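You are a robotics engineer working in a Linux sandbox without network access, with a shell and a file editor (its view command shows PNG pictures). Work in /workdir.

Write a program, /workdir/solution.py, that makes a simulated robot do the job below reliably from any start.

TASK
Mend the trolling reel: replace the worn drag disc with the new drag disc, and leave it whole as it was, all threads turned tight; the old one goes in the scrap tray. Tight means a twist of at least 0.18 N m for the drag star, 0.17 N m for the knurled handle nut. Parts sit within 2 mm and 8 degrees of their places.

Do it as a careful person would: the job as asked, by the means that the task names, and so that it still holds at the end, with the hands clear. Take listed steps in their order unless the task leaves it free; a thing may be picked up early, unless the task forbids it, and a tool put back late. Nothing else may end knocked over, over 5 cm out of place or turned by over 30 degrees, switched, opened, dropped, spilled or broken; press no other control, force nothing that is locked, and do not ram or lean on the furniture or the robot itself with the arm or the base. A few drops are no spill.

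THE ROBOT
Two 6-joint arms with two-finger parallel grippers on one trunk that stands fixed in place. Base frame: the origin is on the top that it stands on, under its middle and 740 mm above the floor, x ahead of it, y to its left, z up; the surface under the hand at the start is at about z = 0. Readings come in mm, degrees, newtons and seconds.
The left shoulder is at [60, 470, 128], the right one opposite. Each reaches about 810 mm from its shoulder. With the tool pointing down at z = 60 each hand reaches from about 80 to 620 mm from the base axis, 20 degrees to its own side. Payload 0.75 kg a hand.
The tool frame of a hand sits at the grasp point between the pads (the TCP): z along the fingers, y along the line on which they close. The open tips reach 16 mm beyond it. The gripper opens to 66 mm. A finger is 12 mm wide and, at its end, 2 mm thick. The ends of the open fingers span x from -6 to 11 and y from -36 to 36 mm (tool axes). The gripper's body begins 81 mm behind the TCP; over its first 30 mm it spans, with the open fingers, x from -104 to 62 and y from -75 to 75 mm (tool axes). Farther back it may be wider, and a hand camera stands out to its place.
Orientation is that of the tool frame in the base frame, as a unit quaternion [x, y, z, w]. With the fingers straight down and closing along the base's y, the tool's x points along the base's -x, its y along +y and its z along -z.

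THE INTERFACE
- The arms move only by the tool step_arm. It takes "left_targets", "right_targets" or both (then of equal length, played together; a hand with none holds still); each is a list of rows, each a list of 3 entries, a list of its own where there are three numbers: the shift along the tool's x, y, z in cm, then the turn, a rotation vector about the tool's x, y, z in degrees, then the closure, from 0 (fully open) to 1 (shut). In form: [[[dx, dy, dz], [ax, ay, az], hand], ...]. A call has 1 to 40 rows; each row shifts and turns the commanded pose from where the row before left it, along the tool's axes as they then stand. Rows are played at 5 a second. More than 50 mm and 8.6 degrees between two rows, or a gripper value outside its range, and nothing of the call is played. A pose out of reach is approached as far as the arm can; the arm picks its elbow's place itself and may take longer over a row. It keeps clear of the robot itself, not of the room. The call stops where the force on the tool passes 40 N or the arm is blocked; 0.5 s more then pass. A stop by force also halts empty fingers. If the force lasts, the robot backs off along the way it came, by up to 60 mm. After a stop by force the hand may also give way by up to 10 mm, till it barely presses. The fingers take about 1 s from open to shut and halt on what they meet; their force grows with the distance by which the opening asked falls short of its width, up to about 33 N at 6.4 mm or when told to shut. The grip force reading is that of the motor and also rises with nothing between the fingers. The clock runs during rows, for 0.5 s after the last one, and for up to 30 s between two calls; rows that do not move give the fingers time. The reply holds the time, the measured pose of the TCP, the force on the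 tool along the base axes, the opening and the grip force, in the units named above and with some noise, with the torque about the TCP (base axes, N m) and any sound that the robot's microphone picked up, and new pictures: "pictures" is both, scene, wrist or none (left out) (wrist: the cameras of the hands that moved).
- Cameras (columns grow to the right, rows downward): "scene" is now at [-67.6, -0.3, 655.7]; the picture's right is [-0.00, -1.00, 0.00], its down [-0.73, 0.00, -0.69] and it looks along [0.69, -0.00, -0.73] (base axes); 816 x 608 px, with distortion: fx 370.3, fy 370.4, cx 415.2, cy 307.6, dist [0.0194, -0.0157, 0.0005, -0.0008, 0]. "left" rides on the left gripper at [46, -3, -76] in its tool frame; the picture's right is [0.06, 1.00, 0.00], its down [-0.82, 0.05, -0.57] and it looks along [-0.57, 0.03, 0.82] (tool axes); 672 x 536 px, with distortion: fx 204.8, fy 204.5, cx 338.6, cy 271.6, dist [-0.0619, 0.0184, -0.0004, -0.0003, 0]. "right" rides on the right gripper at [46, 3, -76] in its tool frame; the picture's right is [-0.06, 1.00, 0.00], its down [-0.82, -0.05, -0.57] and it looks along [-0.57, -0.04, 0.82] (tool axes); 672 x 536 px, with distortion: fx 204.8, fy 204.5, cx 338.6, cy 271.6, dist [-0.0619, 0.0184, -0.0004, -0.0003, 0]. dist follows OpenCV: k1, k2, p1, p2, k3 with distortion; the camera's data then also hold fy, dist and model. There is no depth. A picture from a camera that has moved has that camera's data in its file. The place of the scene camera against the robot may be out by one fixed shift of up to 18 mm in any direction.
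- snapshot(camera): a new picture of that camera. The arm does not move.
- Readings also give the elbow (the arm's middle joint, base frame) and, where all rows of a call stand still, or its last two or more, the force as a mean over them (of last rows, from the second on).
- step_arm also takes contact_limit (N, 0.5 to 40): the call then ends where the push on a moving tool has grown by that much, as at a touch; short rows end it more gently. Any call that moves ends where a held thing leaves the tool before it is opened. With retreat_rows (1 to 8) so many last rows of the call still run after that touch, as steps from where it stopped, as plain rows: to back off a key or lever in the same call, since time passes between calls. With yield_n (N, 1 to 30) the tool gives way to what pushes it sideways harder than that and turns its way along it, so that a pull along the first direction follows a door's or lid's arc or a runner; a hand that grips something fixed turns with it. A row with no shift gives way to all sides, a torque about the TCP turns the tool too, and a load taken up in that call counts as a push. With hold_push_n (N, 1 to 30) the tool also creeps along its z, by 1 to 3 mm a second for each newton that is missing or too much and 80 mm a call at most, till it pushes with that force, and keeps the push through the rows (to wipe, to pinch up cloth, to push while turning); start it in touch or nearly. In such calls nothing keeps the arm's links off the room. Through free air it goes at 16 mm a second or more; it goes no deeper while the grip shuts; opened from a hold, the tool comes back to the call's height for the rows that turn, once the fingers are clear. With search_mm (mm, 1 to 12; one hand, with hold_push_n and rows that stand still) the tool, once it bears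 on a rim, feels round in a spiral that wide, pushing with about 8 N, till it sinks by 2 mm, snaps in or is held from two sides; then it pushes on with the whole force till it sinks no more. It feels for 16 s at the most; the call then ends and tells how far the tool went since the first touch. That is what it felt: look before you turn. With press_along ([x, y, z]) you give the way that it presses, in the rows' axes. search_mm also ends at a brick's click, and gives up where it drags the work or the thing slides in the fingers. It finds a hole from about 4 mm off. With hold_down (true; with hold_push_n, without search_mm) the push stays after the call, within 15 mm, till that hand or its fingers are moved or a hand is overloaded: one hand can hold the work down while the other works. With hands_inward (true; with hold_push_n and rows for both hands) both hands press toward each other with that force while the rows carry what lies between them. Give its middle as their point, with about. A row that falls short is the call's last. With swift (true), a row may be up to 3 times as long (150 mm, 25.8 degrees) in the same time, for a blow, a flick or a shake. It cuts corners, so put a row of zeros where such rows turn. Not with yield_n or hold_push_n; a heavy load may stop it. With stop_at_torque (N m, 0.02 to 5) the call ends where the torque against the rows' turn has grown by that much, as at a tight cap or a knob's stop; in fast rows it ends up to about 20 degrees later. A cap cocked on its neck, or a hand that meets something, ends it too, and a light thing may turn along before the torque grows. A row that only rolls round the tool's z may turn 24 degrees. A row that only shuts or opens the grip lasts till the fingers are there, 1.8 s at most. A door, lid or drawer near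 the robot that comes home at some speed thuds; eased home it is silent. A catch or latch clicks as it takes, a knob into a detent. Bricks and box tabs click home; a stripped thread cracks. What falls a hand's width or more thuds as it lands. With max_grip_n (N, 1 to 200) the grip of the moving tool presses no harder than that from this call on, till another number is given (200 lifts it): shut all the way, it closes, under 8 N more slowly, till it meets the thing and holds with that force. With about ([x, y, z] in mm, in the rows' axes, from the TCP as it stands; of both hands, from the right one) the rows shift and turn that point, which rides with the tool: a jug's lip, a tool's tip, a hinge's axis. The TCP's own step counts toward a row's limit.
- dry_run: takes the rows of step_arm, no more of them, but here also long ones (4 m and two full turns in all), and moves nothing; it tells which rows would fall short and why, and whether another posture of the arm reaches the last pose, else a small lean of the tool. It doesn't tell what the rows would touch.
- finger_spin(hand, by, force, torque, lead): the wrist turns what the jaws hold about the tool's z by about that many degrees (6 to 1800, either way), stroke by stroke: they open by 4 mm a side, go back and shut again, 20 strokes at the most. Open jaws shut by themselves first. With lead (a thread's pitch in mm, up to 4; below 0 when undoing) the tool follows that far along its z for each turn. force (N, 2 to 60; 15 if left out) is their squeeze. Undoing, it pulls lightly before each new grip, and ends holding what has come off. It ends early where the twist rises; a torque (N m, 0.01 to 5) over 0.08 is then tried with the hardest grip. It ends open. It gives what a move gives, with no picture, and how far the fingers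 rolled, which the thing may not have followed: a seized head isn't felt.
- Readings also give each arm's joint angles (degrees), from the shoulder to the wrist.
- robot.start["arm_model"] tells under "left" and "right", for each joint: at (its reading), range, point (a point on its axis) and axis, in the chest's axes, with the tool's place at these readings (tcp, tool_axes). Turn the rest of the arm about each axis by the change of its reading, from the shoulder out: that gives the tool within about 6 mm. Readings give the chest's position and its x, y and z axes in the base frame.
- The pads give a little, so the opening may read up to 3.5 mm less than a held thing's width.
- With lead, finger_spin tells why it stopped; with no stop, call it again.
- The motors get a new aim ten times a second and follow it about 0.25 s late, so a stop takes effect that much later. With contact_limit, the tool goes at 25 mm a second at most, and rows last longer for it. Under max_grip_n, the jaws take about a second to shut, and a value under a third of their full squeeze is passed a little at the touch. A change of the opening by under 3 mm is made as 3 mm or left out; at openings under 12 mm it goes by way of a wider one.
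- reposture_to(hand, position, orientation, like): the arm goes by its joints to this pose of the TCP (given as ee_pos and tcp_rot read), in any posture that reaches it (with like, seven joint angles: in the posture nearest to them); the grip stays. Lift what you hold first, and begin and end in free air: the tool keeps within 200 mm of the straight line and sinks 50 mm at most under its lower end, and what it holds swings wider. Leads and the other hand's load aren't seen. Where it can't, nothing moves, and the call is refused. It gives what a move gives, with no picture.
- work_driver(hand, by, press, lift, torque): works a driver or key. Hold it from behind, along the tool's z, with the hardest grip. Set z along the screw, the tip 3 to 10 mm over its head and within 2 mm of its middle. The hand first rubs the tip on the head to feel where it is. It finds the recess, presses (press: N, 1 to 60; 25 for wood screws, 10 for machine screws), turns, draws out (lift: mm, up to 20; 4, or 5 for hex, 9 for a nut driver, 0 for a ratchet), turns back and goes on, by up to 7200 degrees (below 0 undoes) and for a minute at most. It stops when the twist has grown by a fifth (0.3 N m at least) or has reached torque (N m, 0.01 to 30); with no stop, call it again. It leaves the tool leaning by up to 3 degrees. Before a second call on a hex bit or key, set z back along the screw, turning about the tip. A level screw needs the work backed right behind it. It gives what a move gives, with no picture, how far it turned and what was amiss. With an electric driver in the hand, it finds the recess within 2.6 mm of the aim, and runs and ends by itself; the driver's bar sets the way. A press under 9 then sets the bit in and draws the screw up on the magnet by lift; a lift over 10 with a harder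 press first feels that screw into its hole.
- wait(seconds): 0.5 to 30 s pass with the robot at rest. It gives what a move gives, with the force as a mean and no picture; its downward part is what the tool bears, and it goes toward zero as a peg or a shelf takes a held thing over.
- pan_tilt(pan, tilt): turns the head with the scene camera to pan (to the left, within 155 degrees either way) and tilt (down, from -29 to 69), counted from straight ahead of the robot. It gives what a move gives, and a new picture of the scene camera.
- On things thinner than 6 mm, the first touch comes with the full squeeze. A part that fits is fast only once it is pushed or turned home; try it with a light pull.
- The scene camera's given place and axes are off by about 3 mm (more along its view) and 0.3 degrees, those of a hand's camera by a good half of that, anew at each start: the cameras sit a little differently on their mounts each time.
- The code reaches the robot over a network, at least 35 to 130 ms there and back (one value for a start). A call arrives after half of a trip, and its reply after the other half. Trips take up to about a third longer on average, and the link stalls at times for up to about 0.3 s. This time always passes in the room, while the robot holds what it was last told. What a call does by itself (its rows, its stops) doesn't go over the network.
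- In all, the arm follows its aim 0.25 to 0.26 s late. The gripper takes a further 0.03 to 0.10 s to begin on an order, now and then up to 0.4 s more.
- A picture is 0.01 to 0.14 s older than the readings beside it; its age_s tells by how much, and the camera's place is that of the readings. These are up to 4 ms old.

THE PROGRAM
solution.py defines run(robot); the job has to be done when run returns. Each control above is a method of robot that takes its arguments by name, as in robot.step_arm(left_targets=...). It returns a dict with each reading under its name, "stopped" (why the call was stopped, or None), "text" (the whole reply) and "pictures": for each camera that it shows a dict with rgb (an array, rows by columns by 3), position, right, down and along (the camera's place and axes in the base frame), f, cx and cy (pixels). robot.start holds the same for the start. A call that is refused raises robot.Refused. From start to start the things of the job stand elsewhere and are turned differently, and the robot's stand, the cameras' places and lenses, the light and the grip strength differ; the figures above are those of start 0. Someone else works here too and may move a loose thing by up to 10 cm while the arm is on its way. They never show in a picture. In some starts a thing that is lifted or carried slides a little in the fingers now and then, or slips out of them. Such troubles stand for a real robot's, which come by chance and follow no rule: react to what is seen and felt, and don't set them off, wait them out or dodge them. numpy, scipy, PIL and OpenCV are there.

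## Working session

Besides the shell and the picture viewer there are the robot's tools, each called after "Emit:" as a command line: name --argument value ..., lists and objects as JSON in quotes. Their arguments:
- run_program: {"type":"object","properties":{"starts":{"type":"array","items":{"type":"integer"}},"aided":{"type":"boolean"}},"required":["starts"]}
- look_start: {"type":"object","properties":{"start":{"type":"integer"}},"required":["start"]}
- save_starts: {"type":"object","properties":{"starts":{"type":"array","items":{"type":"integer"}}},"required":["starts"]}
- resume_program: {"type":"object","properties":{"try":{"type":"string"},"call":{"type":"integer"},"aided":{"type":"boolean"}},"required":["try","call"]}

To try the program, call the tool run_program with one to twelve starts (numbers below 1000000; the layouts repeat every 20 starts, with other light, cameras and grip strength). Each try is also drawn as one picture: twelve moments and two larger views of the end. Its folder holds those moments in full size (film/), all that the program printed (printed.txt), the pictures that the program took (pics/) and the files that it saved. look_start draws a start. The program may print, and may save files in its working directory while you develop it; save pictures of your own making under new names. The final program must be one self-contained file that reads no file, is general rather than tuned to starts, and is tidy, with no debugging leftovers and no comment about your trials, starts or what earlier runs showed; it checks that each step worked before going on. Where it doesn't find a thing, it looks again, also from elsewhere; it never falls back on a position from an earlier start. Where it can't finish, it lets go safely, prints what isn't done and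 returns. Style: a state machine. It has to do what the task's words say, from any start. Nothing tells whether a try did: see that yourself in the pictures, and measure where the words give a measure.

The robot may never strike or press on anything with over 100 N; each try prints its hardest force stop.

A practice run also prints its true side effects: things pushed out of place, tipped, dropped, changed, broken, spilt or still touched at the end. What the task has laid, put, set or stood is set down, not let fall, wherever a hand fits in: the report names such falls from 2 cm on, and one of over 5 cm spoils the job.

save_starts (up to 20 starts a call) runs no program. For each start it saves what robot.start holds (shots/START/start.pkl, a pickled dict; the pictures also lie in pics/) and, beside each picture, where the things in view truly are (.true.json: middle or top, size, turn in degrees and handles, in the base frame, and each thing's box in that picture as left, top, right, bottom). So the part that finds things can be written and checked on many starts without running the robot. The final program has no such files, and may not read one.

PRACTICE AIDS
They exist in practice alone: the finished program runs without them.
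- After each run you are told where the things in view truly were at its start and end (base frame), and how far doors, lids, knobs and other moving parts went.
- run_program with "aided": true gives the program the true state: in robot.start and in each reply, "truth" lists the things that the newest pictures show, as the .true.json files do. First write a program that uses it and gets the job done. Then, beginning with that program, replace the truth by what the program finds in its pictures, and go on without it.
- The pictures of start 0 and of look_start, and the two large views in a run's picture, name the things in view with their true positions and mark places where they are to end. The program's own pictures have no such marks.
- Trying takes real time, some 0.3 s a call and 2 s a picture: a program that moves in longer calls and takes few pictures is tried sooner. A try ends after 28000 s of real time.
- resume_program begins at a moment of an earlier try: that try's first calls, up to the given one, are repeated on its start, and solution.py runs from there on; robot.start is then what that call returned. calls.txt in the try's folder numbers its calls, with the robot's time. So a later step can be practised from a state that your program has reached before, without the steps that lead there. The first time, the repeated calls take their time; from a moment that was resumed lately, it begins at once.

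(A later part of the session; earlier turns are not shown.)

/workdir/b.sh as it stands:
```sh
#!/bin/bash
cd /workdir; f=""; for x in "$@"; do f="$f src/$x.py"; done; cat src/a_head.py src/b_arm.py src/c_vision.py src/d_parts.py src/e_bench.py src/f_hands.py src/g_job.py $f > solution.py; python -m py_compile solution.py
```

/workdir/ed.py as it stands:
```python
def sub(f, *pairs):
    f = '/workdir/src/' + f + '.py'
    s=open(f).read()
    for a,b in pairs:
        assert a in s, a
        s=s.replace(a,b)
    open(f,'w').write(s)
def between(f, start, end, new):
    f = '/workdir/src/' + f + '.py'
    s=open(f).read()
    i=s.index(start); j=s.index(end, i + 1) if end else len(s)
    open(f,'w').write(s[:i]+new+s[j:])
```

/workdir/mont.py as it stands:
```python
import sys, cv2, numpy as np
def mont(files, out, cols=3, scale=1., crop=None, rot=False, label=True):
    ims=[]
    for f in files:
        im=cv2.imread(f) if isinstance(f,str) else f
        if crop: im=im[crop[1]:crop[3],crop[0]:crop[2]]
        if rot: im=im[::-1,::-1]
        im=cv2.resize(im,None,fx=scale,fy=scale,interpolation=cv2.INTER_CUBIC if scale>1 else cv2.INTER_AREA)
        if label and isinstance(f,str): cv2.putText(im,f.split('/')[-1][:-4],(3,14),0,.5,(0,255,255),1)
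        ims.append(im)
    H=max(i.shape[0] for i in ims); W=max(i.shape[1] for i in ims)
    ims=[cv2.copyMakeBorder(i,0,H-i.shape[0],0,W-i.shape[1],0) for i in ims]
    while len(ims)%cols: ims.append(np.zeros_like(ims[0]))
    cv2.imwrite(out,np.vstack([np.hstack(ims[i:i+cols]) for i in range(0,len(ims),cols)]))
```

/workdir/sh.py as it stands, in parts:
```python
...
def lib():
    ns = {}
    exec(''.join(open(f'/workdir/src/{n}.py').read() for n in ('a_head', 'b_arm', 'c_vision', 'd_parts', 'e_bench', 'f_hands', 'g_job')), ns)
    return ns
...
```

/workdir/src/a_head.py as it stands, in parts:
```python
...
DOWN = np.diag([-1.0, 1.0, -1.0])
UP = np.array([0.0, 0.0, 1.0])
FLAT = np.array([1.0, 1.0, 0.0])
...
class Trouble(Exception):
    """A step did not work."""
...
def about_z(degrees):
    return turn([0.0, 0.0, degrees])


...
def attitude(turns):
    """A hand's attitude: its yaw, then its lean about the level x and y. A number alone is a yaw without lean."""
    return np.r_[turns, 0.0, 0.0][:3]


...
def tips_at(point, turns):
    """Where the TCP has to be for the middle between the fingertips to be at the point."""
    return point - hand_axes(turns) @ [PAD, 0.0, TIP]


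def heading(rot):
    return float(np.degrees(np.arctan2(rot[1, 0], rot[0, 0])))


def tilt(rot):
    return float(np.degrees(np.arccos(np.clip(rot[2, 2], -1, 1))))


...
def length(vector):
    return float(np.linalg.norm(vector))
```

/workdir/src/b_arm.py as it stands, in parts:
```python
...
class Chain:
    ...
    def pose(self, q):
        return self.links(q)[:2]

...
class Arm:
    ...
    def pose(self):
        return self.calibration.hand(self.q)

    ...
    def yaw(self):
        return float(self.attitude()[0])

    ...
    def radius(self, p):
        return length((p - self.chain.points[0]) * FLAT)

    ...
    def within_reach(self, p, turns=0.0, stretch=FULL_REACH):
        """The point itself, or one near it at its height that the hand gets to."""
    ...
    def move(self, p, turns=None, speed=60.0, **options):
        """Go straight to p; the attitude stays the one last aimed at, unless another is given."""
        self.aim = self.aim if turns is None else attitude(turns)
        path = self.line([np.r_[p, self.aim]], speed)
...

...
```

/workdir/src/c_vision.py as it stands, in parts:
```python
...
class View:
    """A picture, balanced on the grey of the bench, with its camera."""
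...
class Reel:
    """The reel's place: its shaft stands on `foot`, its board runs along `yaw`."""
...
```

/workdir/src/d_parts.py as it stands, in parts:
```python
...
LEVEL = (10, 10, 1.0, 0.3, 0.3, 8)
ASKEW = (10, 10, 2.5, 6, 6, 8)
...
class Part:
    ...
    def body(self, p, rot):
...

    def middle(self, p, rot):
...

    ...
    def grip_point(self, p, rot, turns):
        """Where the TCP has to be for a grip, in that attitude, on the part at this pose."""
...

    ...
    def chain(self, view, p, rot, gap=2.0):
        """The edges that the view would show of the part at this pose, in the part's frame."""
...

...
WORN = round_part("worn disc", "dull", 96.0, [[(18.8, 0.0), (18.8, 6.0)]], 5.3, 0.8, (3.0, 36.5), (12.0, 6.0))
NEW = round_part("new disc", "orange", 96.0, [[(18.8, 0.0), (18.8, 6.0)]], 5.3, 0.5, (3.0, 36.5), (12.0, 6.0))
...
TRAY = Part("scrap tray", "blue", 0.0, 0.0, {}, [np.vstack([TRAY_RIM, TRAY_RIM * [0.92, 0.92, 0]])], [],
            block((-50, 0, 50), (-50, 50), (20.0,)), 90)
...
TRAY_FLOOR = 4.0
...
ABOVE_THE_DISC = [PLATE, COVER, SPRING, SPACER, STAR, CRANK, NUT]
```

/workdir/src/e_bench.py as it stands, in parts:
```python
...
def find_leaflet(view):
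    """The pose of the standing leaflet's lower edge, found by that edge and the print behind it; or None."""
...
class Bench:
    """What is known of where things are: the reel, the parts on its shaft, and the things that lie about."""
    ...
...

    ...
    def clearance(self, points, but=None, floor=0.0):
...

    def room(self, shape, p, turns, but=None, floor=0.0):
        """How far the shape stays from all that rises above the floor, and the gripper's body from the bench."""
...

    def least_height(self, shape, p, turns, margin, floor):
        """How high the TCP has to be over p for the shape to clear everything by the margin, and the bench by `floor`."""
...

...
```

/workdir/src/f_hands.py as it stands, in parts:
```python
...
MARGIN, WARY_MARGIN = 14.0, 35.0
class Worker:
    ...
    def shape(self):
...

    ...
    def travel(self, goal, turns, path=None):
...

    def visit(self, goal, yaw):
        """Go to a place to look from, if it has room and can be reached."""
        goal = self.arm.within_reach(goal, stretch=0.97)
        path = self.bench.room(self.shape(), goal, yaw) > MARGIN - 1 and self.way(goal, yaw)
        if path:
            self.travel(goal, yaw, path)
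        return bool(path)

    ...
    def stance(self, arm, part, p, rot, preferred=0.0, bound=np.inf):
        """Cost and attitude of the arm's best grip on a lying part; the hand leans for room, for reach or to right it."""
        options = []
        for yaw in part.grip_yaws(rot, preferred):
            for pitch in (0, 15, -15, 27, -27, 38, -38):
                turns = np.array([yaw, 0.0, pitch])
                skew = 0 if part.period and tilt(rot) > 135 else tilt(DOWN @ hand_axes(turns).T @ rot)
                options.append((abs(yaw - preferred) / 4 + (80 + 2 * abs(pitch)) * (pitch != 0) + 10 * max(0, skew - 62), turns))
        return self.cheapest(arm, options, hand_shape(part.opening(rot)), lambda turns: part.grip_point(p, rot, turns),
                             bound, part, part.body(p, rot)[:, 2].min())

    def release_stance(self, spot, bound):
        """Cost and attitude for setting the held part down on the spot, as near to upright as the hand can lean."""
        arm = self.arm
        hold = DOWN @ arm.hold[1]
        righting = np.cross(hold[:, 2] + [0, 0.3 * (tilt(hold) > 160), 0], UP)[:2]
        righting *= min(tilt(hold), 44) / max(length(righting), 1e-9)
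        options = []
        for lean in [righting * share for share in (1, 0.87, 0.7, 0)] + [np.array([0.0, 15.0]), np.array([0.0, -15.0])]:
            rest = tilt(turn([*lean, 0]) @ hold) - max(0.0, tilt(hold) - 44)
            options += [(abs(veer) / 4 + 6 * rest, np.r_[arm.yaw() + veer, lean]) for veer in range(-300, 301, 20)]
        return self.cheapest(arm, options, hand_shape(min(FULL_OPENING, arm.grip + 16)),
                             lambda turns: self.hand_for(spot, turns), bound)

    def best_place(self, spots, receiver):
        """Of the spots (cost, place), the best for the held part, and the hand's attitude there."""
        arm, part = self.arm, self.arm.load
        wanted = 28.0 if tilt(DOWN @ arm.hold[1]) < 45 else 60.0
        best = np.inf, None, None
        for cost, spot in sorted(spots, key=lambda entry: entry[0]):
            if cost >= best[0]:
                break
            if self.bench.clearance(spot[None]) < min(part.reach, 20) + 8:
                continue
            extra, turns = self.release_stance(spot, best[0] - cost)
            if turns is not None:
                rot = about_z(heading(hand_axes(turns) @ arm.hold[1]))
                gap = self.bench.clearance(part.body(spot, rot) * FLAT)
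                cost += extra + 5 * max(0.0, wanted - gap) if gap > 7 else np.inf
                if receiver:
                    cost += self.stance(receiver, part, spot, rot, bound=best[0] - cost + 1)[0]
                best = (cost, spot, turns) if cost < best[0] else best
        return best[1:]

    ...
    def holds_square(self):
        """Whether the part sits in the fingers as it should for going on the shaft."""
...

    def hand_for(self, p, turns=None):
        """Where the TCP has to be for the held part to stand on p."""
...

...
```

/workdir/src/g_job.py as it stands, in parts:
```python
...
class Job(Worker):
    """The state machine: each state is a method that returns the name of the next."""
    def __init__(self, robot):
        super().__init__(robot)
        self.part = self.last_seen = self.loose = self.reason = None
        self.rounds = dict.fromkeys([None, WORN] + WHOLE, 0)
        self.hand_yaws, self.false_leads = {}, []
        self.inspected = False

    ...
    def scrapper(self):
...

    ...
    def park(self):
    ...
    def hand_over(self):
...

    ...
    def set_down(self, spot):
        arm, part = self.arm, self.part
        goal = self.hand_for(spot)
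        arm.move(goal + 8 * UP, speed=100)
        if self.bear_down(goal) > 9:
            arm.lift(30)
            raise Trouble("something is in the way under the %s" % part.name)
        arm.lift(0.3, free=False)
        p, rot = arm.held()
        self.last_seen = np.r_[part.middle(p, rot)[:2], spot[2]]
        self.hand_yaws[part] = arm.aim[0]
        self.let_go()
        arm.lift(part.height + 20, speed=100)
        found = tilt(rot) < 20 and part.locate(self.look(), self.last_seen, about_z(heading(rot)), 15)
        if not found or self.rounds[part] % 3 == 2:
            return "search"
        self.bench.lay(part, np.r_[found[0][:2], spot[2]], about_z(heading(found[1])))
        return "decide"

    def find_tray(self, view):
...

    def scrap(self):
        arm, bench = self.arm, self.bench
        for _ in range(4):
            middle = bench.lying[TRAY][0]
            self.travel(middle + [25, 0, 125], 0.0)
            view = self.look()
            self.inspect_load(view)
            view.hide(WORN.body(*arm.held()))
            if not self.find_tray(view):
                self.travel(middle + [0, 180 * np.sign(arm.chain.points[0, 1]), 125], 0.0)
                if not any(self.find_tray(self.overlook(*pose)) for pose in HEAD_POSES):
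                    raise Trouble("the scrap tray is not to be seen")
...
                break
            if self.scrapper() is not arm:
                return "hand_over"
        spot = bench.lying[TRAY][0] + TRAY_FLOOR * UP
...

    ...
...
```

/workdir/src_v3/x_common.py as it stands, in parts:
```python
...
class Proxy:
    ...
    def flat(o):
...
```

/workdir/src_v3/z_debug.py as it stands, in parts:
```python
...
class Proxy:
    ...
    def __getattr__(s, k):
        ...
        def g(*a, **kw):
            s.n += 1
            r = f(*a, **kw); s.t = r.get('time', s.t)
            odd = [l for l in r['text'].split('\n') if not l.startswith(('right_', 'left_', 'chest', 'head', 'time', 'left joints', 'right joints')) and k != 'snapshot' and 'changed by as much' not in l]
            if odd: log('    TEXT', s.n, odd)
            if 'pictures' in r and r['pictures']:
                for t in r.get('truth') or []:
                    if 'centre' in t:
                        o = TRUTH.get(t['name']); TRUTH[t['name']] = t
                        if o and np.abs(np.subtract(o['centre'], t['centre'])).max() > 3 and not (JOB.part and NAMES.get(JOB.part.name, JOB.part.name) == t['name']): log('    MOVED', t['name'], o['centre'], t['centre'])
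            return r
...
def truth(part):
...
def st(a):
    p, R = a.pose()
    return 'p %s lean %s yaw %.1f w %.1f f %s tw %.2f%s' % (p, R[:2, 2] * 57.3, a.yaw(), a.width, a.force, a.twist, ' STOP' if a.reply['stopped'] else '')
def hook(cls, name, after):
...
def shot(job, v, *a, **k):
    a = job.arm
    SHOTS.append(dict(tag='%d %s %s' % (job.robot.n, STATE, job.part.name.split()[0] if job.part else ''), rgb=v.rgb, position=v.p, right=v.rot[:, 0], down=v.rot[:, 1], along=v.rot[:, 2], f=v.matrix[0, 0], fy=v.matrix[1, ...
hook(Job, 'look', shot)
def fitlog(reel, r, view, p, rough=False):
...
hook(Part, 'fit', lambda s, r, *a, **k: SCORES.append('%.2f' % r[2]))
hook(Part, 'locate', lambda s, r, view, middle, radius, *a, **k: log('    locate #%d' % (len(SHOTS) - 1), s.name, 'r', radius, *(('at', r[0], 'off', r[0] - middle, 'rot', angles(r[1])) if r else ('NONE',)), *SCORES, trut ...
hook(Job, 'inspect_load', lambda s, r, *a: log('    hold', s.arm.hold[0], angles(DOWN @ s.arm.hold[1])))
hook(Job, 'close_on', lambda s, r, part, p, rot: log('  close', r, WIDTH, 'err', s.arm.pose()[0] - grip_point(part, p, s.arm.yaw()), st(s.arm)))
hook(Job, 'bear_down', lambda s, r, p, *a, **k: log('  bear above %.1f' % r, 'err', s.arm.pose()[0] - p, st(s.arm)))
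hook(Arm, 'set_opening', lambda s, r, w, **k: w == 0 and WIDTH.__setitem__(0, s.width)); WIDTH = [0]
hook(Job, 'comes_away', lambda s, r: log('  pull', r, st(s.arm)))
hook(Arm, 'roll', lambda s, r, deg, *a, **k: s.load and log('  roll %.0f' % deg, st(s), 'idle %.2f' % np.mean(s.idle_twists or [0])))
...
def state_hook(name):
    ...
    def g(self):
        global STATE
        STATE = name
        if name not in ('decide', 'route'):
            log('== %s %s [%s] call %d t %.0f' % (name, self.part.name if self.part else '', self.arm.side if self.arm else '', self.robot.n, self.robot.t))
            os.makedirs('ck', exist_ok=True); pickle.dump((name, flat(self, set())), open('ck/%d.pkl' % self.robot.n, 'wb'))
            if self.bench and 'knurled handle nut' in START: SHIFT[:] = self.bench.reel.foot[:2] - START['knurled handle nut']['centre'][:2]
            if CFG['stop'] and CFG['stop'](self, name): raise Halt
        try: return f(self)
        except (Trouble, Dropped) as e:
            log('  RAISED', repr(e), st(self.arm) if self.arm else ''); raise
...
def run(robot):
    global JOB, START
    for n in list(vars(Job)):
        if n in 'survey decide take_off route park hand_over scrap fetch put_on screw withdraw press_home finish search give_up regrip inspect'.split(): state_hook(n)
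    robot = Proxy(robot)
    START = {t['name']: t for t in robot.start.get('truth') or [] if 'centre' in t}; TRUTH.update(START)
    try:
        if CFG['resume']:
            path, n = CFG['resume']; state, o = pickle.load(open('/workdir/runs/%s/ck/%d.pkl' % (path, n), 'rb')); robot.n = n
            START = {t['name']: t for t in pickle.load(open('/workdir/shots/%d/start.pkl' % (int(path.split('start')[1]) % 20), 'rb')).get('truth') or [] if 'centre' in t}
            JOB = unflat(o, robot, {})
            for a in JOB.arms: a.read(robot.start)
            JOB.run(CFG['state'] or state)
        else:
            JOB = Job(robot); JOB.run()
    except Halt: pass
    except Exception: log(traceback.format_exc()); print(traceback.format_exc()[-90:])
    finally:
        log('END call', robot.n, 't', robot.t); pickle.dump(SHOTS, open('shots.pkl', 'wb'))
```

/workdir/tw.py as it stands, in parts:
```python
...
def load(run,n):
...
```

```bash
            elif length(bench.lying[TRAY][0] - middle) < 25:
                break
            if self.scrapper() is not arm:
                return "hand_over"
        spot = bench.lying[TRAY][0] + TRAY_FLOOR * UP
        self.travel(self.hand_for(spot + 35 * UP, 0.0), 0.0)
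        state = self.set_down(spot)
        if state == "decide":
            arm.lift(50, speed=100)
            self.find_tray(self.look())
        return state

    # ------------------------------------------------------------ picking up

    def fetch(self):
        part, bench = self.part, self.bench
        p, rot = bench.lying[part]
        self.last_seen = part.middle(p, rot)
        preferred = self.hand_yaws.get(part, 0.0) + 50 * wrap(self.rounds[part], 3)
        arm = self.scrapper() if part is WORN else self.main
        cost, turns = self.stance(arm, part, p, rot, preferred)
        instead = self.stance(self.other(arm), part, p, rot, preferred, cost - 150)[1]
        if instead is not None:
            arm, turns = self.other(arm), instead
        if turns is None:
            raise Trouble("no hand gets at the %s" % part.name)
        self.use(arm)
        arm.set_opening(part.opening(rot))
        self.travel(part.grip_point(p, rot, turns[0]) * FLAT + (self.last_seen[2] + 78) * UP, turns[0])
        if self.look_again() > 20:
            return "fetch"
        for _ in range(3):
            p, rot = bench.lying[part]
            turns = self.stance(arm, part, p, rot, turns[0])[1]
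            if turns is None:
                raise Trouble("the %s hand does not get at the %s" % (arm.side, part.name))
            goal = part.grip_point(p, rot, turns)
            goal[2] = part.body(p, rot)[:, 2].max() * (part is not CRANK) + (p[2] + 30) * (part is CRANK) + 6 - tips_at(0, turns)[2] * -1
            if length(attitude(turns) - arm.aim) > 12:
                self.travel(goal, turns)
            else:
                arm.move(arm.within_reach(goal, turns), turns, speed=100)
            if self.look_again() < 4:
                return "pick_up"
        raise Trouble("the %s does not keep its place" % part.name)

    def look_again(self):
        """Bring the lying part's pose up to date; gives how far any of it has moved."""
        part = self.part
        p, rot = self.bench.lying[part]
        level = min(abs(tilt(rot) - rest) for rest in part.grips) < 1
        found = part.locate(self.look(), p, rot, 20, LEVEL if level else ASKEW)
        if found is None:
            raise Trouble("the %s is not where it was" % part.name)
        if level:
            found = np.r_[found[0][:2], p[2]], about_z(angles(found[1] @ rot.T)[2]) @ rot
        self.bench.lay(part, *found)
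        return length(found[0] - p)

    def pick_up(self):
        arm, part = self.arm, self.part
        p, rot = self.bench.lying[part]
        yaws = part.grip_yaws(rot, arm.aim[0])
        turns = np.r_[yaws[abs(yaws - arm.aim[0]).argmin()], arm.aim[1:]]
        goal, upright = part.grip_point(p, rot, turns), tilt(rot) < 1
        if not arm.move(goal + 4 * UP, turns, speed=40, contact_limit=25):
            self.bear_down(goal)
        else:
            arm.settle(goal + 4 * UP, 0.5, 3, 1.5)
        if upright and p[2] < 1:
            tips = goal[2] - tips_at(0, turns)[2] - 5 * abs(hand_axes(turns)[2, 0])
            if not self.feel_height(goal - (tips - part.flange) * UP):
                raise Trouble("the fingers do not get down beside the %s" % part.name)
        arm.move(goal, speed=20, free=False)
        if not self.close_on(part, p, rot, 2.5 if upright else FULL_OPENING):
            self.false_leads.append(part.middle(p, rot))
            raise Trouble("the fingers do not close on the %s" % part.name)
        del self.bench.lying[part]
        if not arm.lift(35, speed=70, free=False):
            self.let_go()
            raise Trouble("the %s is caught" % part.name)
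        self.inspect_load(self.look())
        self.rounds[part] += not self.holds_square()
        return "route"

    # ------------------------------------------------------------ putting together

    def put_on(self):
        arm, part, bench = self.arm, self.part, self.bench
        axis = bench.reel.axis
        yaw = arm.yaw_range(axis(0))[1] if part.turns else 0.0
        if part is CRANK:
            yaw = wrap(bench.crank_yaw - heading(DOWN @ arm.hold[1]), 180)
        self.travel(self.hand_for(axis(SHAFT_TOP + 20), yaw), yaw)
        self.inspect_load(self.look())
        if not self.holds_square():
            self.rounds[part] += 1
            return "park"
        if part is CRANK:
            arm.aim = attitude(yaw + wrap(bench.crank_yaw - heading(DOWN @ arm.hold[1]) - yaw, 180))
        nudge = about_z(135 * self.rounds[part])[:, 0] * 1.2 * (self.rounds[part] > 2)
        goal = self.hand_for(axis(SHAFT_TOP + 4) + nudge)
        arm.move(goal, speed=50)
        arm.settle(goal)
        arm.sounds.clear()
        if self.bear_down(self.hand_for(axis(part.seat + part.turns) + nudge)) > 4.5:
            raise Trouble("the %s does not go down the shaft" % part.name)
        self.last_seen = axis(part.seat)
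        if part.turns:
            return "screw"
        arm.lift(0.3, free=False)
        self.let_go()
        return "press_home" if part is COVER else "withdraw"

    def press_home(self):
        """Push the cover onto its catch with both fingertips."""
        arm = self.arm
        top = tips_at(self.bench.reel.axis(COVER.seat + COVER.height), arm.aim)
        arm.move(top + 8 * UP)
        arm.set_opening(34)
        arm.settle(top + 5 * UP)
        for depth in range(3, 22, 2):
            if any("snap" in sound for sound in arm.sounds) or arm.force[2] > 33:
                break
            arm.move(top - depth * UP, speed=20, free=False, still=2)
        arm.move(top + 3 * UP, speed=40, free=False)
        if not any("snap" in sound for sound in arm.sounds):
            raise Trouble("the gear cover does not snap home")
        return "withdraw"

    def screw(self):
        arm, part, reel = self.arm, self.part, self.bench.reel
        low = arm.yaw_range(reel.foot)[0]
        rot, turned = about_z(heading(arm.held()[1])), 0.0
        for stroke in range(int(part.turns * 2) + 6):
            before = arm.yaw()
            brisk = max(0.0, min(before - low, 360 * (part.turns - 0.5) - turned))
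            free = brisk < 10 or arm.roll(-brisk, -brisk / 360, stop_at_torque=0.12)
            if free and arm.yaw() - low > 10:
                free = arm.roll(low - arm.yaw(), (low - arm.yaw()) / 360, 8.0, stop_at_torque=0.12)
            tight = not free and self.tighten(low - 10)
            turned += before - arm.yaw()
            if tight and turned < 360 * (part.turns - 1):
                raise Trouble("the %s jams on its thread" % part.name)
            if tight:
                self.let_go()
                return "withdraw"
            if stroke == 0 and self.comes_away():
                raise Trouble("the %s does not take its thread" % part.name)
            p = reel.axis(part.seat + max(0.0, part.turns - turned / 360))
            rot = self.grip_anew(p, about_z(arm.yaw() - before) @ rot, 1)
        raise Trouble("the %s does not get tight" % part.name)

    def tighten(self, last_yaw):
        """Turn on in small steps until the twist, less the wrist's own friction, is well above what is asked."""
        arm, twists = self.arm, []
        while arm.yaw() > last_yaw and len(twists) < 25:
            arm.roll(-2.5, still=2)
            twists.append(-arm.twist - np.mean(arm.idle_twists))
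            if len(twists) > 1 and min(twists[-2:]) > 1.6 * self.part.tight:
                return True
        return False

    def withdraw(self):
        arm = self.arm
        arm.lift(20)
        self.look()
        arm.move(arm.position() * FLAT + CRUISE * UP, speed=100)
        self.bench.fitted.append(self.part)
        return "decide"

    # ------------------------------------------------------------ when a step has not worked

    def recover(self):
        """Keep the part if it is still held and free to move; otherwise clear the hand and look for it."""
        arm, axis = self.arm, self.bench.reel.axis
        if arm.load:
            self.last_seen = p = arm.held()[0]
            on_shaft = length((p - axis(0)) * FLAT) < 8 and p[2] < SHAFT_TOP + 10
            if arm.still_holds():
                if not on_shaft:
                    return "route"
                if self.part not in self.bench.fitted and self.comes_away():
                    self.lift_off()
                    return "route" if self.rounds[self.part] % 3 else "park"
                self.let_go()
        return "search"

    def search(self):
        """Find the part anew: on the shaft, or lying somewhere in whatever pose."""
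        part, bench = self.part, self.bench
        self.rounds[part] += 1
        if self.rounds[part] > MOST_ROUNDS:
            return "give_up"
        self.use(self.arm if self.arm.calibrated else self.main)
        bench.lying.pop(part, None)
        bench.fitted = [other for other in bench.fitted if other is not part]
        self.loose, self.margin = None, WARY_MARGIN
        near_shaft = length((self.last_seen - bench.reel.foot) * FLAT) < 90 and self.last_seen[2] > 80
        if not (near_shaft and self.search_shaft() or self.search_bench()):
            self.rounds[part] += 4
            self.false_leads.clear()
            raise Trouble("the %s is not to be found" % part.name)
        self.margin = MARGIN
        return "decide"

    def search_shaft(self):
        part, bench = self.part, self.bench
        self.use(self.main)
        for veer in (40, -50):
            view = self.peer(bench.reel.foot, CRUISE, veer)
            heights = np.arange(part.seat, SHAFT_TOP + 1, 2.0) if view else []
            merit, p, rot = best_of([found for z in heights for found in part.sight(view, bench.reel.axis(z), 1, 0, ON_SHAFT)])
            if merit > 1.1 and length((p - bench.reel.foot) * FLAT) < 3:
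                z = np.clip(p[2], part.seat, part.seat + part.turns) if p[2] < part.seat + part.turns + 4 else p[2]
                self.loose = bench.reel.axis(z), about_z(heading(rot))
                bench.fitted.append(part)
                return True
        return False

    def search_bench(self):
        spots = [self.last_seen * FLAT + [87 * i, 100 * (j + i % 2 / 2), 0] for i in range(-6, 7) for j in range(-11, 12)]
        spots = sorted((p for p in spots if 60 < p[0] < 560 and abs(p[1]) < 600), key=lambda p: length(p - self.last_seen))
        for arm, farthest in [(arm, far) for far in (220, np.inf) for arm in (self.arm, self.other(self.arm))]:
            for i, spot in enumerate(spots):
                if spot is None or length((spot - self.last_seen) * FLAT) > farthest:
                    continue
                if length(arm.within_reach(spot + 110 * UP) - spot - 110 * UP) > 60:
                    continue
                self.use(arm)
                view = self.peer(spot, 105)
                if view:
                    spots[i] = None
                    merit, p, rot = self.likeliest(view, spot, 70)
                    if merit > 0.85 and self.confirm(p, rot):
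                        return True
        return False

    def likeliest(self, view, spot, radius, spread=LEVEL):
        """Merit and pose of the best likeness of the part, in any way that it could lie near the spot."""
        part, bench = self.part, self.bench
        levels = set(bench.levels(spot, radius + part.reach)) | ({STAND.height} if part is NEW else set())
        found = [entry for level in levels for rest in part.grips
                 for entry in part.sight(view, spot * FLAT + level * UP, radius, rest, spread)]
        return best_of([(merit, p, rot) for merit, p, rot in found if bench.bears(part, p, rot)
                        and all(length(part.middle(p, rot) - lead) > 8 for lead in self.false_leads[1:])])

    def confirm(self, p, rot):
        """Look closely, from another side, at what seems to be the part, and note how it lies."""
        part, bench = self.part, self.bench
        middle = part.middle(p, rot)
        view = self.peer(middle, middle[2] + 60, 35)
        if view is None:
            return False
        merit, p, rot = self.likeliest(view, middle, 20)
        askew = self.likeliest(view, middle, 20, ASKEW) if len(bench.levels(middle, part.reach + 10)) > 1 else (0.0,)
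        if max(merit, askew[0] - 0.15) < 1.0:
            return False
        bench.lay(part, *(askew[1:] if askew[0] - 0.15 > merit else bench.settled(part, p, rot)))
        if part is WORN:
            self.find_tray(view)
        return True

    # ------------------------------------------------------------ the end

    def inspect(self):
        """See that the worn disc still lies in the tray."""
        self.part, self.inspected = WORN, True
        self.rest()
        view = self.overlook(*HEAD_POSES[0])
        seen = self.find_tray(view)
        self.last_seen = self.bench.lying[TRAY][0] + TRAY_FLOOR * UP
        merit, p, rot = best_of(WORN.sight(view, self.last_seen, 35))
        if not seen or merit < 1.0:
            return "search"
        self.bench.lay(WORN, p, rot)
        return "decide"

    def finish(self):
        self.rest()
        print("The new drag disc is fitted, the threads are tight and the worn disc lies in the scrap tray.")

    def give_up(self):
        """Set down what is held, take the hand clear and tell what is left undone."""
        arm, bench = self.arm, self.bench
        for step in (self.park, self.put_down_here, self.rest) if bench else ():
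            try:
                if arm.load or step == self.rest:
                    step()
            except (Trouble, self.robot.Refused):
                continue
        fitted = bench.fitted[:len(bench.fitted) - bool(self.loose)] if bench else [WORN]
        undone = ["the %s is not refitted" % part.name for part in WHOLE if part not in fitted]
        undone += ["the worn disc is not in the scrap tray"] * (not bench or not bench.in_tray(WORN))
        print("Stopped, because %s. Not done: %s." % (self.reason, "; ".join(undone) or "the last check"))

    def put_down_here(self):
        try:
            self.bear_down(self.hand_for(self.arm.held()[0] * FLAT))
        finally:
            self.let_go()


def run(robot):
    Job(robot).run()
EOF
cat > e5.py <<'EOF'
from ed import *
sub('a_head', ('''class Dropped(Exception):
    """The part has left the fingers."""


''', ''))
sub('b_arm', ('raise Dropped', 'raise Trouble("the %s has slipped" % self.load.name)'),
 ('        self.grip = 0.0\n', '        self.grip, self.calibrated = 0.0, False\n'),
 ('''    def rebase(self):''', '''    def reaches(self, p, turns):
        bearing, axes = self.bearing(p), self.chain.axes
        near = np.array([bearing * np.sign(axes[0, 2]), 10, 70, 0, 60, (turns[0] - bearing) * np.sign(axes[5, 2])])
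        return self.joints_for(p, hand_axes(turns), near) is not None

    def rebase(self):'''),
 ('''    def held(self):''', '''    def still_holds(self):
        """Let the fingers finish closing, and see whether there is anything between them."""
        self.grip = 0.0
        self.play([], still=4)
        self.grip, self.load = self.width, self.load if self.width > 3 else None
        return self.load is not None

    def held(self):'''))
sub('c_vision', ('''as far as they are in sight, and the share of them in sight."""''', '''as far as they are in sight."""'''),
  ('.sum() < 4, shown.mean()', '.sum() < 4'))
sub('d_parts', ('merit, *pose = self.match(view, p, radius, [(np.zeros(3), about_z(veer) @ rot) for veer in veers], spread)',
   'merit, *pose = best_of(self.match(view, p, radius, [(np.zeros(3), about_z(veer) @ rot) for veer in veers], spread))'),
  ('"""Merit and pose of the best likeness of the part, lying at that tilt and any yaw, at the spot\'s height."""', '"""Likenesses (merit, position, axes) of the part, lying at that tilt and any yaw, at the spot\'s height."""'),
  ('''        best = 0.0, None, None
        for score, p, rot in self.candidates(view, spot, radius, poses)[:3]:
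            p, rot, share = self.fit(view, p, rot, spread)
            if score + share > best[0] and self.has_tint(view, p, rot):
                best = score + share, p, rot
        return best
''', '''        found = []
        for score, p, rot in self.candidates(view, spot, radius, poses)[:4]:
            p, rot, share = self.fit(view, p, rot, spread)
            found += [(score + share, p, rot)] * bool(self.has_tint(view, p, rot))
        return found
'''),
  ('def edge_field(', '''def best_of(likenesses):
    return max(likenesses, key=lambda entry: entry[0], default=(0.0, None, None))


def edge_field('''))
sub('e_bench', ('''    def in_tray(self''', '''    def lay(self, part, p, rot):
        self.lying[part] = p, rot
        if part is NEW and p[2] == STAND.height:
            self.lying[STAND] = p * FLAT, np.eye(3)

    def in_tray(self'''),
 ('''    def bears(self''', '''    def settled(self, part, p, rot):
        """The pose of rest that is nearest to the given one."""
        rest = min(part.grips, key=lambda rest: abs(rest - tilt(rot)))
        middle, rested = part.middle(p, rot), about_z(heading(rot)) @ turn([rest, 0, 0])
        levels = self.levels(middle, part.reach, part)
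        level = min(levels, key=lambda z: abs(z - part.body(p, rot)[:, 2].min()))
        return (middle - part.middle(0, rested)) * FLAT + (level - part.body(0, rested)[:, 2].min()) * UP, rested

    def bears(self'''),
 ('''    def levels(self, spot, radius):
        """The heights on which a part could lie within the radius of the spot."""''', '''    def levels(self, spot, radius, part):
        """The heights on which the part could lie within the radius of the spot."""'''),
 ('heights = np.r_[0.0, -above[beside < radius]]', 'heights = np.r_[0.0, STAND.height * (part is NEW), -above[beside < radius]]'),
 ('resting = body[:, 2].min() < 4 or', 'resting = body[:, 2].min() < 4 + STAND.height * (part is NEW) or'))
sub('g_job', ('''        levels = set(bench.levels(spot, radius + part.reach)) | ({STAND.height} if part is NEW else set())
        found = [entry for level in levels for rest in part.grips''', '''        found = [entry for level in bench.levels(spot, radius + part.reach, part) for rest in part.grips'''),
  ('bench.levels(middle, part.reach + 10)', 'bench.levels(middle, part.reach + 10, part)'),
  ('''            goal[2] = part.body(p, rot)[:, 2].max() * (part is not CRANK) + (p[2] + 30) * (part is CRANK) + 6 - tips_at(0, turns)[2] * -1
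''', '''            goal[2] = tips_at(part.body(p, rot)[:, 2].max() + 6, turns)[2]
'''))
EOF
python e5.py
sed -i 's#src/f_job.py#src/f_hands.py src/g_job.py#' b.sh; sed -i "s/'f_job'/'f_hands', 'g_job'/" sh.py tw.py; ./b.sh && echo ok
```

```text
ok
```

```bash
cd /workdir && cat > e6.py <<'EOF'
from ed import *
sub('f_hands', ('''                gap = self.bench.clearance(part.body(spot, rot) * FLAT)
                cost += extra + 5 * max(0.0, wanted - gap) if gap > 7 else np.inf
                if receiver:
''', '''                gap = self.bench.clearance(part.body(spot, rot) * FLAT)
                cost += extra + 5 * max(0.0, wanted - gap) if gap > 7 else np.inf
                if receiver and cost < best[0]:
'''),
 ('''    def visit(self, goal, yaw):''', '''    def hover(self, goal, turns):
        """Go to the goal, or as near above it as there is room."""
        goal = self.arm.within_reach(goal, turns)
        goal[2] = max(goal[2], self.bench.least_height(self.shape(), goal, turns, MARGIN, 0))
        self.travel(goal, turns)

    def visit(self, goal, yaw):'''))
between('g_job', "        self.travel(part.grip_point(p, rot, turns[0]) * FLAT", '    def look_again', '''        self.hover(part.grip_point(p, rot, turns[0]) * FLAT + (self.last_seen[2] + 78) * UP, turns[0])
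        self.look_again()
        for attempt in range(3):
            p, rot = bench.lying[part]
            turns = self.stance(arm, part, p, rot, turns[0])[1]
            if turns is None:
                raise Trouble("the %s hand does not get at the %s" % (arm.side, part.name))
            goal = part.grip_point(p, rot, turns)
            goal[2] = tips_at(part.body(p, rot)[:, 2].max() + 6, turns)[2]
            if attempt and length(turns - arm.aim) < 12:
                arm.move(arm.within_reach(goal, turns), turns)
            else:
                self.travel(goal, turns)
            if self.look_again() < 4:
                return "pick_up"
        raise Trouble("the %s does not keep its place" % part.name)

''')
sub('g_job',
 ('self.hand_yaws, self.false_leads = {}, []\n', 'self.hand_yaws, self.leads, self.attempts = {}, [], 0\n'),
 ('if not found or self.rounds[part] % 3 == 2:', 'if not found or self.attempts:'),
 ('            self.false_leads.append(part.middle(p, rot))\n', ''),
 ('        self.rounds[part] += not self.holds_square()\n', '        self.rounds[part] += not self.holds_square()\n        self.leads.clear()\n'),
 ('''        nudge = about_z(135 * self.rounds[part])[:, 0] * 1.2 * (self.rounds[part] > 2)
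''', '''        self.attempts += 1
        nudge = about_z(135 * self.attempts)[:, 0] * 1.2 * (self.attempts > 2)
'''),
 ('"route" if self.rounds[self.part] % 3 else "park"', '"park" if self.attempts % 3 == 2 else "route"'),
 ('        self.bench.fitted.append(self.part)\n', '        self.bench.fitted.append(self.part)\n        self.attempts = 0\n'),
 ('self.false_leads.clear()', 'self.leads.clear()'),
 ('all(length(part.middle(p, rot) - lead) > 8 for lead in self.false_leads[1:])', 'sum(length(part.middle(p, rot) - lead) < 8 for lead in self.leads) < 2'),
 ('''        if part is WORN:
            self.find_tray(view)
''', '''        self.leads.append(part.middle(*bench.lying[part]))
        if part is WORN:
            self.find_tray(view)
'''),
 ('self.travel(middle + [25, 0, 125], 0.0)', 'self.hover(middle + [25, 0, 125], 0.0)'),
 ('self.travel(middle + [0, 180', 'self.hover(middle + [0, 180'),
 ('''        spot = bench.lying[TRAY][0] + TRAY_FLOOR * UP
        self.travel(self.hand_for(spot + 35 * UP, 0.0), 0.0)
''', '''        spot = bench.lying[TRAY][0] + TRAY_FLOOR * UP
        turns = self.release_stance(spot, np.inf, TRAY_FLOOR)[1]
        if turns is None:
            raise Trouble("the hand has no room over the scrap tray")
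        self.travel(self.hand_for(spot + 35 * UP, turns), turns)
'''),
 ('for step in (self.park, self.put_down_here, self.rest)', 'for step in (self.recover, self.park, self.put_down_here, self.rest)'))
sub('f_hands', ('def release_stance(self, spot, bound):', 'def release_stance(self, spot, bound, floor=0.0):'),
  ('lambda turns: self.hand_for(spot, turns), bound)', 'lambda turns: self.hand_for(spot, turns), bound, None, floor)'))
sub('z_debug',
 ("and 'changed by as much' not in l]", "and 'changed by as much' not in l and not l.startswith('stops so far')]"),
 ("hook(Job, 'look', shot)", "hook(Worker, 'look', shot)"),
 ("hook(Part, 'locate', lambda s, r, view, middle, radius, *a, **k: log(", "hook(Part, 'locate', lambda s, r, view, middle, rot, radius, *a, **k: log("),
 ("hook(Job, 'inspect_load'", """def pose_text(m, p, rot): return 'none' if p is None else '%.2f %s tilt %.0f yaw %.0f' % (m, p, tilt(rot), heading(rot))
hook(Job, 'likeliest', lambda s, r, view, spot, radius, spread=LEVEL: log('    likeliest #%d' % (len(SHOTS) - 1), spot, radius, 'askew' * (spread is ASKEW), pose_text(*r), truth(s.part)))
hook(Job, 'search_shaft', lambda s, r: log('    on shaft #%d' % (len(SHOTS) - 1), r, s.loose and s.loose[0], truth(s.part)))
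hook(Job, 'find_tray', lambda s, r, v: log('    tray', r, s.bench.lying[TRAY][0], truth(TRAY)))
hook(Worker, 'best_place', lambda s, r, *a: log('  place', *r))
hook(Worker, 'inspect_load'"""),
 ("hook(Job, 'close_on', lambda s, r, part, p, rot: log('  close', r, WIDTH, 'err', s.arm.pose()[0] - grip_point(part, p, s.arm.yaw()), st(s.arm)))",
  "hook(Worker, 'close_on', lambda s, r, part, p, rot, *a: log('  close', r, WIDTH, 'err', s.arm.pose()[0] - part.grip_point(p, rot, s.arm.aim), st(s.arm)))"),
 ("hook(Job, 'bear_down'", "hook(Worker, 'bear_down'"), ("hook(Job, 'comes_away'", "hook(Worker, 'comes_away'"),
 ("except (Trouble, Dropped) as e:", "except (Trouble, self.robot.Refused) as e:"),
 ("scrap fetch put_on screw withdraw press_home finish search give_up regrip inspect", "scrap fetch pick_up put_on screw withdraw press_home finish search give_up recover inspect"),
 ("side=a.side, reel=", "side=a.side, bench=flat(job.bench, set()), reel="),
 ("(p, R[:2, 2] * 57.3, a.yaw()", "(p, a.attitude()[1:], a.yaw()"),
 ("        try: return f(self)\n", "        try:\n            if CFG.get('before'): CFG['before'](self, name)\n            return f(self)\n"))
EOF
python e6.py; ./b.sh z_debug && cat > t2.py <<'EOF'
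# offline: parking / hand-over plans for all layouts, nominal calibration
import pickle, time, sys, numpy as np
from sh import lib
L = lib(); globals().update(L); np.set_printoptions(precision=0, suppress=True)
class R: pass
for k in map(int, sys.argv[1:] or range(20)):
    r = R(); r.start = pickle.load(open(f'shots/{k}/start.pkl', 'rb'))
    T = {t['name']: t for t in r.start.get('truth') or []}
    if not T:
        import json, glob
        for f in glob.glob(f'shots/{k}/pics/*.true.json'):
            d = json.load(open(f)); d = d if isinstance(d, list) else d.get('things', d)
            T.update({t['name']: t for t in d})
    job = Job(r); c = lambda n: np.r_[T[n]['centre'][:2], 0.]
    job.bench = b = Bench(Reel(c('knurled handle nut'), 0), [a.chain.points[0] for a in job.arms])
    job.main, job.helper = job.arms; job.arm = a = job.main
    b.lay(NEW, c('new drag disc') + 16 * UP, np.eye(3)); b.lay(TRAY, c('scrap tray'), about_z(T['scrap tray']['yaw']))
    b.leaflet = find_leaflet(View(r.start['pictures']['scene']))
    out = []; t0 = time.time()
    def hold(a, part):
        a.load, a.grip, a.hold = part, part.grips[0][2], (np.array([3, 0, 16 + part.tips]), DOWN); job.arm = a; job.part = part
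    def fake(spots, receiver):
        spot, turns = job.best_place(spots, receiver)
        if spot is None: out.append('NONE'); return
        b.lay(job.part, spot, about_z(turns[0]))
        out.append('%s%s' % (spot[:2], turns if abs(turns[1:]).max() > 1 else '') + (' ->%s' % job.stance(receiver, job.part, spot, np.eye(3))[1] if receiver else ' r%.0f' % job.arm.radius(spot)))
    job.set_aside = fake
    for part in ABOVE_THE_DISC[::-1]:
        b.fitted.pop(); hold(a, part); job.park()
    b.fitted.pop(); hold(a, WORN); out.append('\n     worn')
    if job.scrapper() is not a: job.hand_over(); b.lying.pop(WORN, None); hold(job.helper, WORN)
    out.append('scrap %s %s' % (job.arm.side, job.release_stance(c('scrap tray') + 4 * UP, np.inf, 4)[1]))
    s1, s2 = (job.stance(x, NEW, *b.lying[NEW]) for x in job.arms); out.append('new %.0f %s | %.0f %s' % (*s1, *s2))
    if s2[0] + 150 < s1[0]: del b.lying[NEW]; hold(job.helper, NEW); job.hand_over()
    print(k, c('knurled handle nut')[:2], '%.1fs' % (time.time() - t0), *out)
EOF
python t2.py
```

```text
Traceback (most recent call last):
  File "/workdir/t2.py", line 17, in <module>
    b.lay(NEW, c('new drag disc') + 16 * UP, np.eye(3)); b.lay(TRAY, c('scrap tray'), about_z(T['scrap tray']['yaw']))
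                                                                     ~^^^^^^^^^^^^^^
  File "/workdir/t2.py", line 14, in <lambda>
    job = Job(r); c = lambda n: np.r_[T[n]['centre'][:2], 0.]
                                      ~~~~^^^^^^^^^^
KeyError: 'centre'
```

```bash
cd /workdir && ls shots/0 shots/0/pics; python - <<'EOF'
import json,glob
for f in glob.glob('/workdir/shots/0/pics/*scene*.true.json'):
    d=json.load(open(f)); print([t for t in d if 'tray' in t['name']])
EOF
```

```text
shots/0:
pics
start.pkl

shots/0/pics:
000_left.json
000_left.png
000_left.true.json
000_right.json
000_right.png
000_right.true.json
000_scene.json
000_scene.png
000_scene.true.jsonTraceback (most recent call last):
  File "<stdin>", line 3, in <module>
TypeError: string indices must be integers, not 'str'
```

```bash
cd /workdir && python - <<'EOF'
import json,glob
d=json.load(open('/workdir/shots/0/pics/000_scene.true.json')); print(d.keys()); print([t for t in d['things'] if 'tray' in t['name']])
EOF
```

```text
dict_keys(['time_s', 'things'])
[{'name': 'scrap tray', 'top': [372.0, -72.0, 4.0], 'size': [98.0, 98.0], 'yaw': -106.0}]
```

```bash
cd /workdir && sed -i "s/np.r_\[T\[n\]\['centre'\]\[:2\], 0.\]/np.r_[T[n].get('centre', T[n].get('top'))[:2], 0.]/" t2.py && python t2.py
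```

```text
0 [300. 200.] 11.2s [378. 492.] r319 [378. 432.] r320 [366. 360.] r325 [426. 336.] r390 [294. 348.] r264 [330. 540.] r279 [234. 324.] r227 
     worn [200. -20.] ->[0. 0. 0.] scrap right [-20.   0.   0.] new 0 [0. 0. 0.] | 0 [0. 0. 0.]
1 [250.  50.] 24.9s [342. 324.] r318 [318. 276.] r323 [330. 204.] r379 [258. 216.] r322 [198. 180.] r321 [414. 192.] r450 [150. 144.] r338 
     worn [ 280. -100.][-80.   0. -15.] ->[0. 0. 0.] scrap right [40.  0.  0.] new 158 [-120.    0.  -15.] | 0 [0. 0. 0.] [ 280. -100.] ->[-15.   0. -15.]
2 [200. 100.] 11.5s [354. 348.] r318 [330. 300.] r319 [342. 228.] r372 [282. 252.] r311 [234. 252.] r279 [162. 240.] r252 [366. 408.] r312 
     worn [210. -50.] ->[0. 0. 0.] scrap right [0. 0. 0.] new 114 [15.  0. 15.] | 110 [ 0.  0. 15.]
3 [300. 200.] 13.1s [378. 492.] r319 [378. 432.] r320 [366. 360.] r325 [354. 540.] r302 [294. 348.] r264 [438. 324.] r405 [234. 324.] r227 
     worn [200. -20.] ->[0. 0. 0.] scrap right [20.  0.  0.] new 0 [0. 0. 0.] | 34 [-60.   0.   0.]
4 [300. 150.] 33.6s [378. 480.] r318 [330. 300.] r319 [330. 396.] r280 [366. 540.] r314 [270. 360.] r237 [210. 276.] r245 [162. 216.] r274 
     worn [200. -20.] ->[0. 0. 0.] scrap right [-20.   0.   0.] new 19 [-75.   0.   0.] | 19 [-75.   0.   0.]
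5 [250. 100.] 48.2s [366. 408.] r312 [282. 252.] r311 [306. 324.] r286 [378. 468.] r318 [186. 228.] r273 [366. 540.] r314 [150. 180.] r304 
     worn [210. -40.] ->[-15.   0.   0.] scrap right [-20.   0.   0.] new 110 [  0.   0. -15.] | 0 [0. 0. 0.]
6 [300. 150.] 15.1s [378. 444.] r319 [366. 384.] r318 [330. 300.] r319 [390. 324.] r361 [258. 300.] r261 [426. 276.] r414 [210. 264.] r255 
     worn [200.   0.] ->[0. 0. 0.] scrap right [-20.   0.   0.] new 0 [0. 0. 0.] | 0 [0. 0. 0.]
7 [300. 200.] 14.5s [378. 492.] r319 [378. 432.] r320 [366. 360.] r325 [426. 384.] r376 [294. 348.] r264 [330. 540.] r279 [438. 324.] r405 
     worn [200. -20.] ->[0. 0. 0.] scrap right [-20.   0.   0.] new 0 [0. 0. 0.] | 44 [-75.   0.   0.]
8 [300. 150.] 21.4s [354. 444.] r295 [366. 384.] r318 [330. 300.] r319 [390. 336.] r356 [258. 300.] r261 [414. 276.] r404 [210. 264.] r255 
     worn [300.   0.] ->[0. 0. 0.] scrap right [20.  0.  0.] new 0 [0. 0. 0.] | 0 [0. 0. 0.]
9 [300. 150.] 8.4s [378. 444.] r319 [366. 384.] r318 [330. 300.] r319 [390. 324.] r361 [438. 300.] r414 [246. 276.] r269 [390. 264.] r389 
     worn [200. -10.] ->[0. 0. 0.] scrap right [-0.  0.  0.] new 0 [0. 0. 0.] | 0 [0. 0. 0.]
10 [300. 150.] 11.3s [378. 444.] r319 [366. 384.] r318 [330. 300.] r319 [390. 324.] r361 [258. 300.] r261 [438. 276.] r425 [210. 264.] r255 
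     worn [200. -20.] ->[0. 0. 0.] scrap right [-20.   0.   0.] new 0 [0. 0. 0.] | 0 [0. 0. 0.]
11 [250. 100.] 13.8s [366. 372.] r321 [342. 324.] r318 [330. 252.] r347 [390. 228.] r409 [258. 252.] r294 [186. 228.] r273 [378. 432.] r320 
     worn [240. -50.] ->[0. 0. 0.] scrap right [59.  0.  0.] new 110 [ 0.  0. 15.] | 0 [0. 0. 0.]
12 [300. 150.] 7.8s [378. 444.] r319 [366. 384.] r318 [330. 300.] r319 [390. 324.] r361 [438. 300.] r414 [246. 276.] r269 [390. 264.] r389 
     worn [300.   0.] ->[0. 0. 0.] scrap right [20.  0.  0.] new 0 [0. 0. 0.] | 0 [0. 0. 0.]
13 [300. 150.] 7.0s [378. 444.] r319 [366. 384.] r318 [330. 300.] r319 [390. 324.] r361 [426. 288.] r409 [246. 276.] r269 [270. 348.] r243 
     worn [200. -20.] ->[0. 0. 0.] scrap right [20.  0.  0.] new 0 [0. 0. 0.] | 0 [0. 0. 0.]
14 [300. 100.] 12.6s [366. 384.] r318 [342. 324.] r318 [330. 252.] r347 [402. 264.] r399 [258. 240.] r303 [186. 228.] r273 [150. 156.] r327 
     worn [200. -20.] ->[-15.   0.   0.] scrap right [-40.   0.   0.] new 121 [-45.   0. -15.] | 0 [0. 0. 0.]
15 [300. 150.] 32.7s [378. 468.] r318 [330. 300.] r319 [330. 396.] r280 [366. 348.] r329 [378. 528.] r323 [210. 276.] r245 [258. 360.] r227 
     worn [200. -20.] ->[0. 0. 0.] scrap right [20.  0.  0.] new 20 [30.  0.  0.] | 20 [30.  0.  0.]
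16 [250. 150.] 21.8s [378. 420.] r322 [342. 324.] r318 [378. 492.] r319 [342. 384.] r295 [330. 276.] r332 [234. 288.] r252 [390. 264.] r389 
     worn [200. -20.] ->[0. 0. 0.] scrap right [-0.  0.  0.] new 0 [0. 0. 0.] | 0 [0. 0. 0.]
17 [250. 100.] 18.3s [366. 372.] r321 [342. 324.] r318 [330. 252.] r347 [390. 264.] r389 [258. 252.] r294 [186. 228.] r273 [378. 432.] r320 
     worn [200. -20.] ->[0. 0. 0.] scrap right [60.  0.  0.] new 22 [60.  0.  0.] | 0 [0. 0. 0.]
18 [300. 100.] 10.9s [366. 384.] r318 [342. 324.] r318 [330. 252.] r347 [402. 264.] r399 [258. 240.] r303 [186. 228.] r273 [150. 156.] r327 
     worn [200. -20.] ->[-15.   0.   0.] scrap right [-0.  0.  0.] new 4 [-15.   0.   0.] | 4 [-15.   0.   0.]
19 [300.  50.] 16.3s [354. 348.] r318 [330. 300.] r319 [270. 228.] r320 [342. 240.] r364 [162. 180.] r307 [402. 192.] r441 [222. 168.] r343 
     worn [210. -50.] ->[-45.   0.   0.] scrap right [20.  0.  0.] new 153 [-75.   0. -27.] | 0 [0. 0. 0.] [210. -50.] ->[-45.   0.   0.]
```

```bash
cd /workdir && cat > e7.py <<'EOF'
from ed import *
sub('f_hands', ('''            if self.bench.clearance(spot[None]) < min(part.reach, 20) + 8:
                continue
''', '''            gap = self.bench.clearance(spot[None]) - part.grips[0][2] / 2
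            if gap < 7 or cost + 5 * (wanted - gap) >= best[0]:
                continue
'''),
('''        options = []
        for lean in [righting * share for share in (1, 0.87, 0.7, 0)] + [np.array([0.0, 15.0]), np.array([0.0, -15.0])]:
''', '''        options = []
        for lean in [(0, 0), (0, 15), (0, -15)] + [righting * share for share in (1, 0.87, 0.7) if righting.any()]:
'''),
('''        righting *= min(tilt(hold), 44) / max(length(righting), 1e-9)
''', '''        righting *= min(round(tilt(hold)), 44) / max(length(righting), 1e-9)
'''))
EOF
python e7.py; python - <<'EOF'
import json,glob
for k in range(20):
    T={}
    for f in glob.glob(f'/workdir/shots/{k}/pics/*.true.json'):
        T.update({t['name']:t for t in json.load(open(f))['things']})
    print(k,[(n,t.get('centre',t.get('top'))) for n,t in T.items() if not any(w in n for w in ('drag','crank','gear','nut','leaflet','stand','tray','spacer'))], end='; ')
EOF
python -m cProfile -s cumtime t2.py 5 | head -30 | cut -c1-150
```

```text
0 []; 1 []; 2 [('reel grease tub', [620.0, -420.0, 23.0])]; 3 []; 4 []; 5 []; 6 []; 7 []; 8 []; 9 []; 10 []; 11 []; 12 []; 13 []; 14 []; 15 []; 16 []; 17 []; 18 []; 19 []; 5 [250. 100.] 28.0s [366. 408.] r312 [282. 252.] r311 [306. 324.] r286 [378. 468.] r318 [186. 228.] r273 [366. 540.] r314 [150. 180.] r304 
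     worn [210. -40.] ->[-15.   0.   0.] scrap right [-20.   0.   0.] new 110 [  0.   0. -15.] | 0 [0. 0. 0.]
         19993751 function calls (19979060 primitive calls) in 28.850 seconds

   Ordered by: cumulative time

   ncalls  tottime  percall  cumtime  percall filename:lineno(function)
    380/1    0.037    0.000   28.851   28.851 {built-in method builtins.exec}
        1    0.001    0.001   28.851   28.851 t2.py:1(<module>)
        8    0.000    0.000   27.577    3.447 t2.py:22(fake)
        8    0.017    0.002   27.551    3.444 <string>:1339(best_place)
        7    0.010    0.001   26.865    3.838 <string>:1603(park)
      399    0.101    0.000   26.792    0.067 <string>:1326(release_stance)
    37109    0.041    0.000   18.754    0.001 <string>:309(yaw)
    37109    1.132    0.000   18.713    0.001 <string>:300(attitude)
    38627    0.218    0.000   10.378    0.000 <string>:164(hand)
    37109    0.022    0.000    9.963    0.000 <string>:294(pose)
    38627    0.453    0.000    9.682    0.000 <string>:153(_hand)
      407    0.059    0.000    7.100    0.017 <string>:1299(cheapest)
    38627    0.742    0.000    6.831    0.000 <string>:110(weight)
   115887    5.430    0.000    6.495    0.000 <string>:93(links)
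     9215    0.045    0.000    4.830    0.001 <string>:1122(clearance)
     9215    1.796    0.000    4.746    0.001 <string>:1113(gaps)
     7238    0.076    0.000    4.475    0.001 <string>:1125(room)
    78954    1.041    0.000    3.601    0.000 numeric.py:1556(cross)
     9215    0.911    0.000    2.891    0.000 <string>:1095(obstacles)
    38629    0.688    0.000    2.684    0.000 <string>:21(angles)
    75738    1.280    0.000    2.602    0.000 numeric.py:2373(isclose)
   236862    0.626    0.000    2.310    0.000 numeric.py:1482(moveaxis)
    38631    0.040    0.000    2.185    0.000 <string>:103(pose)
```

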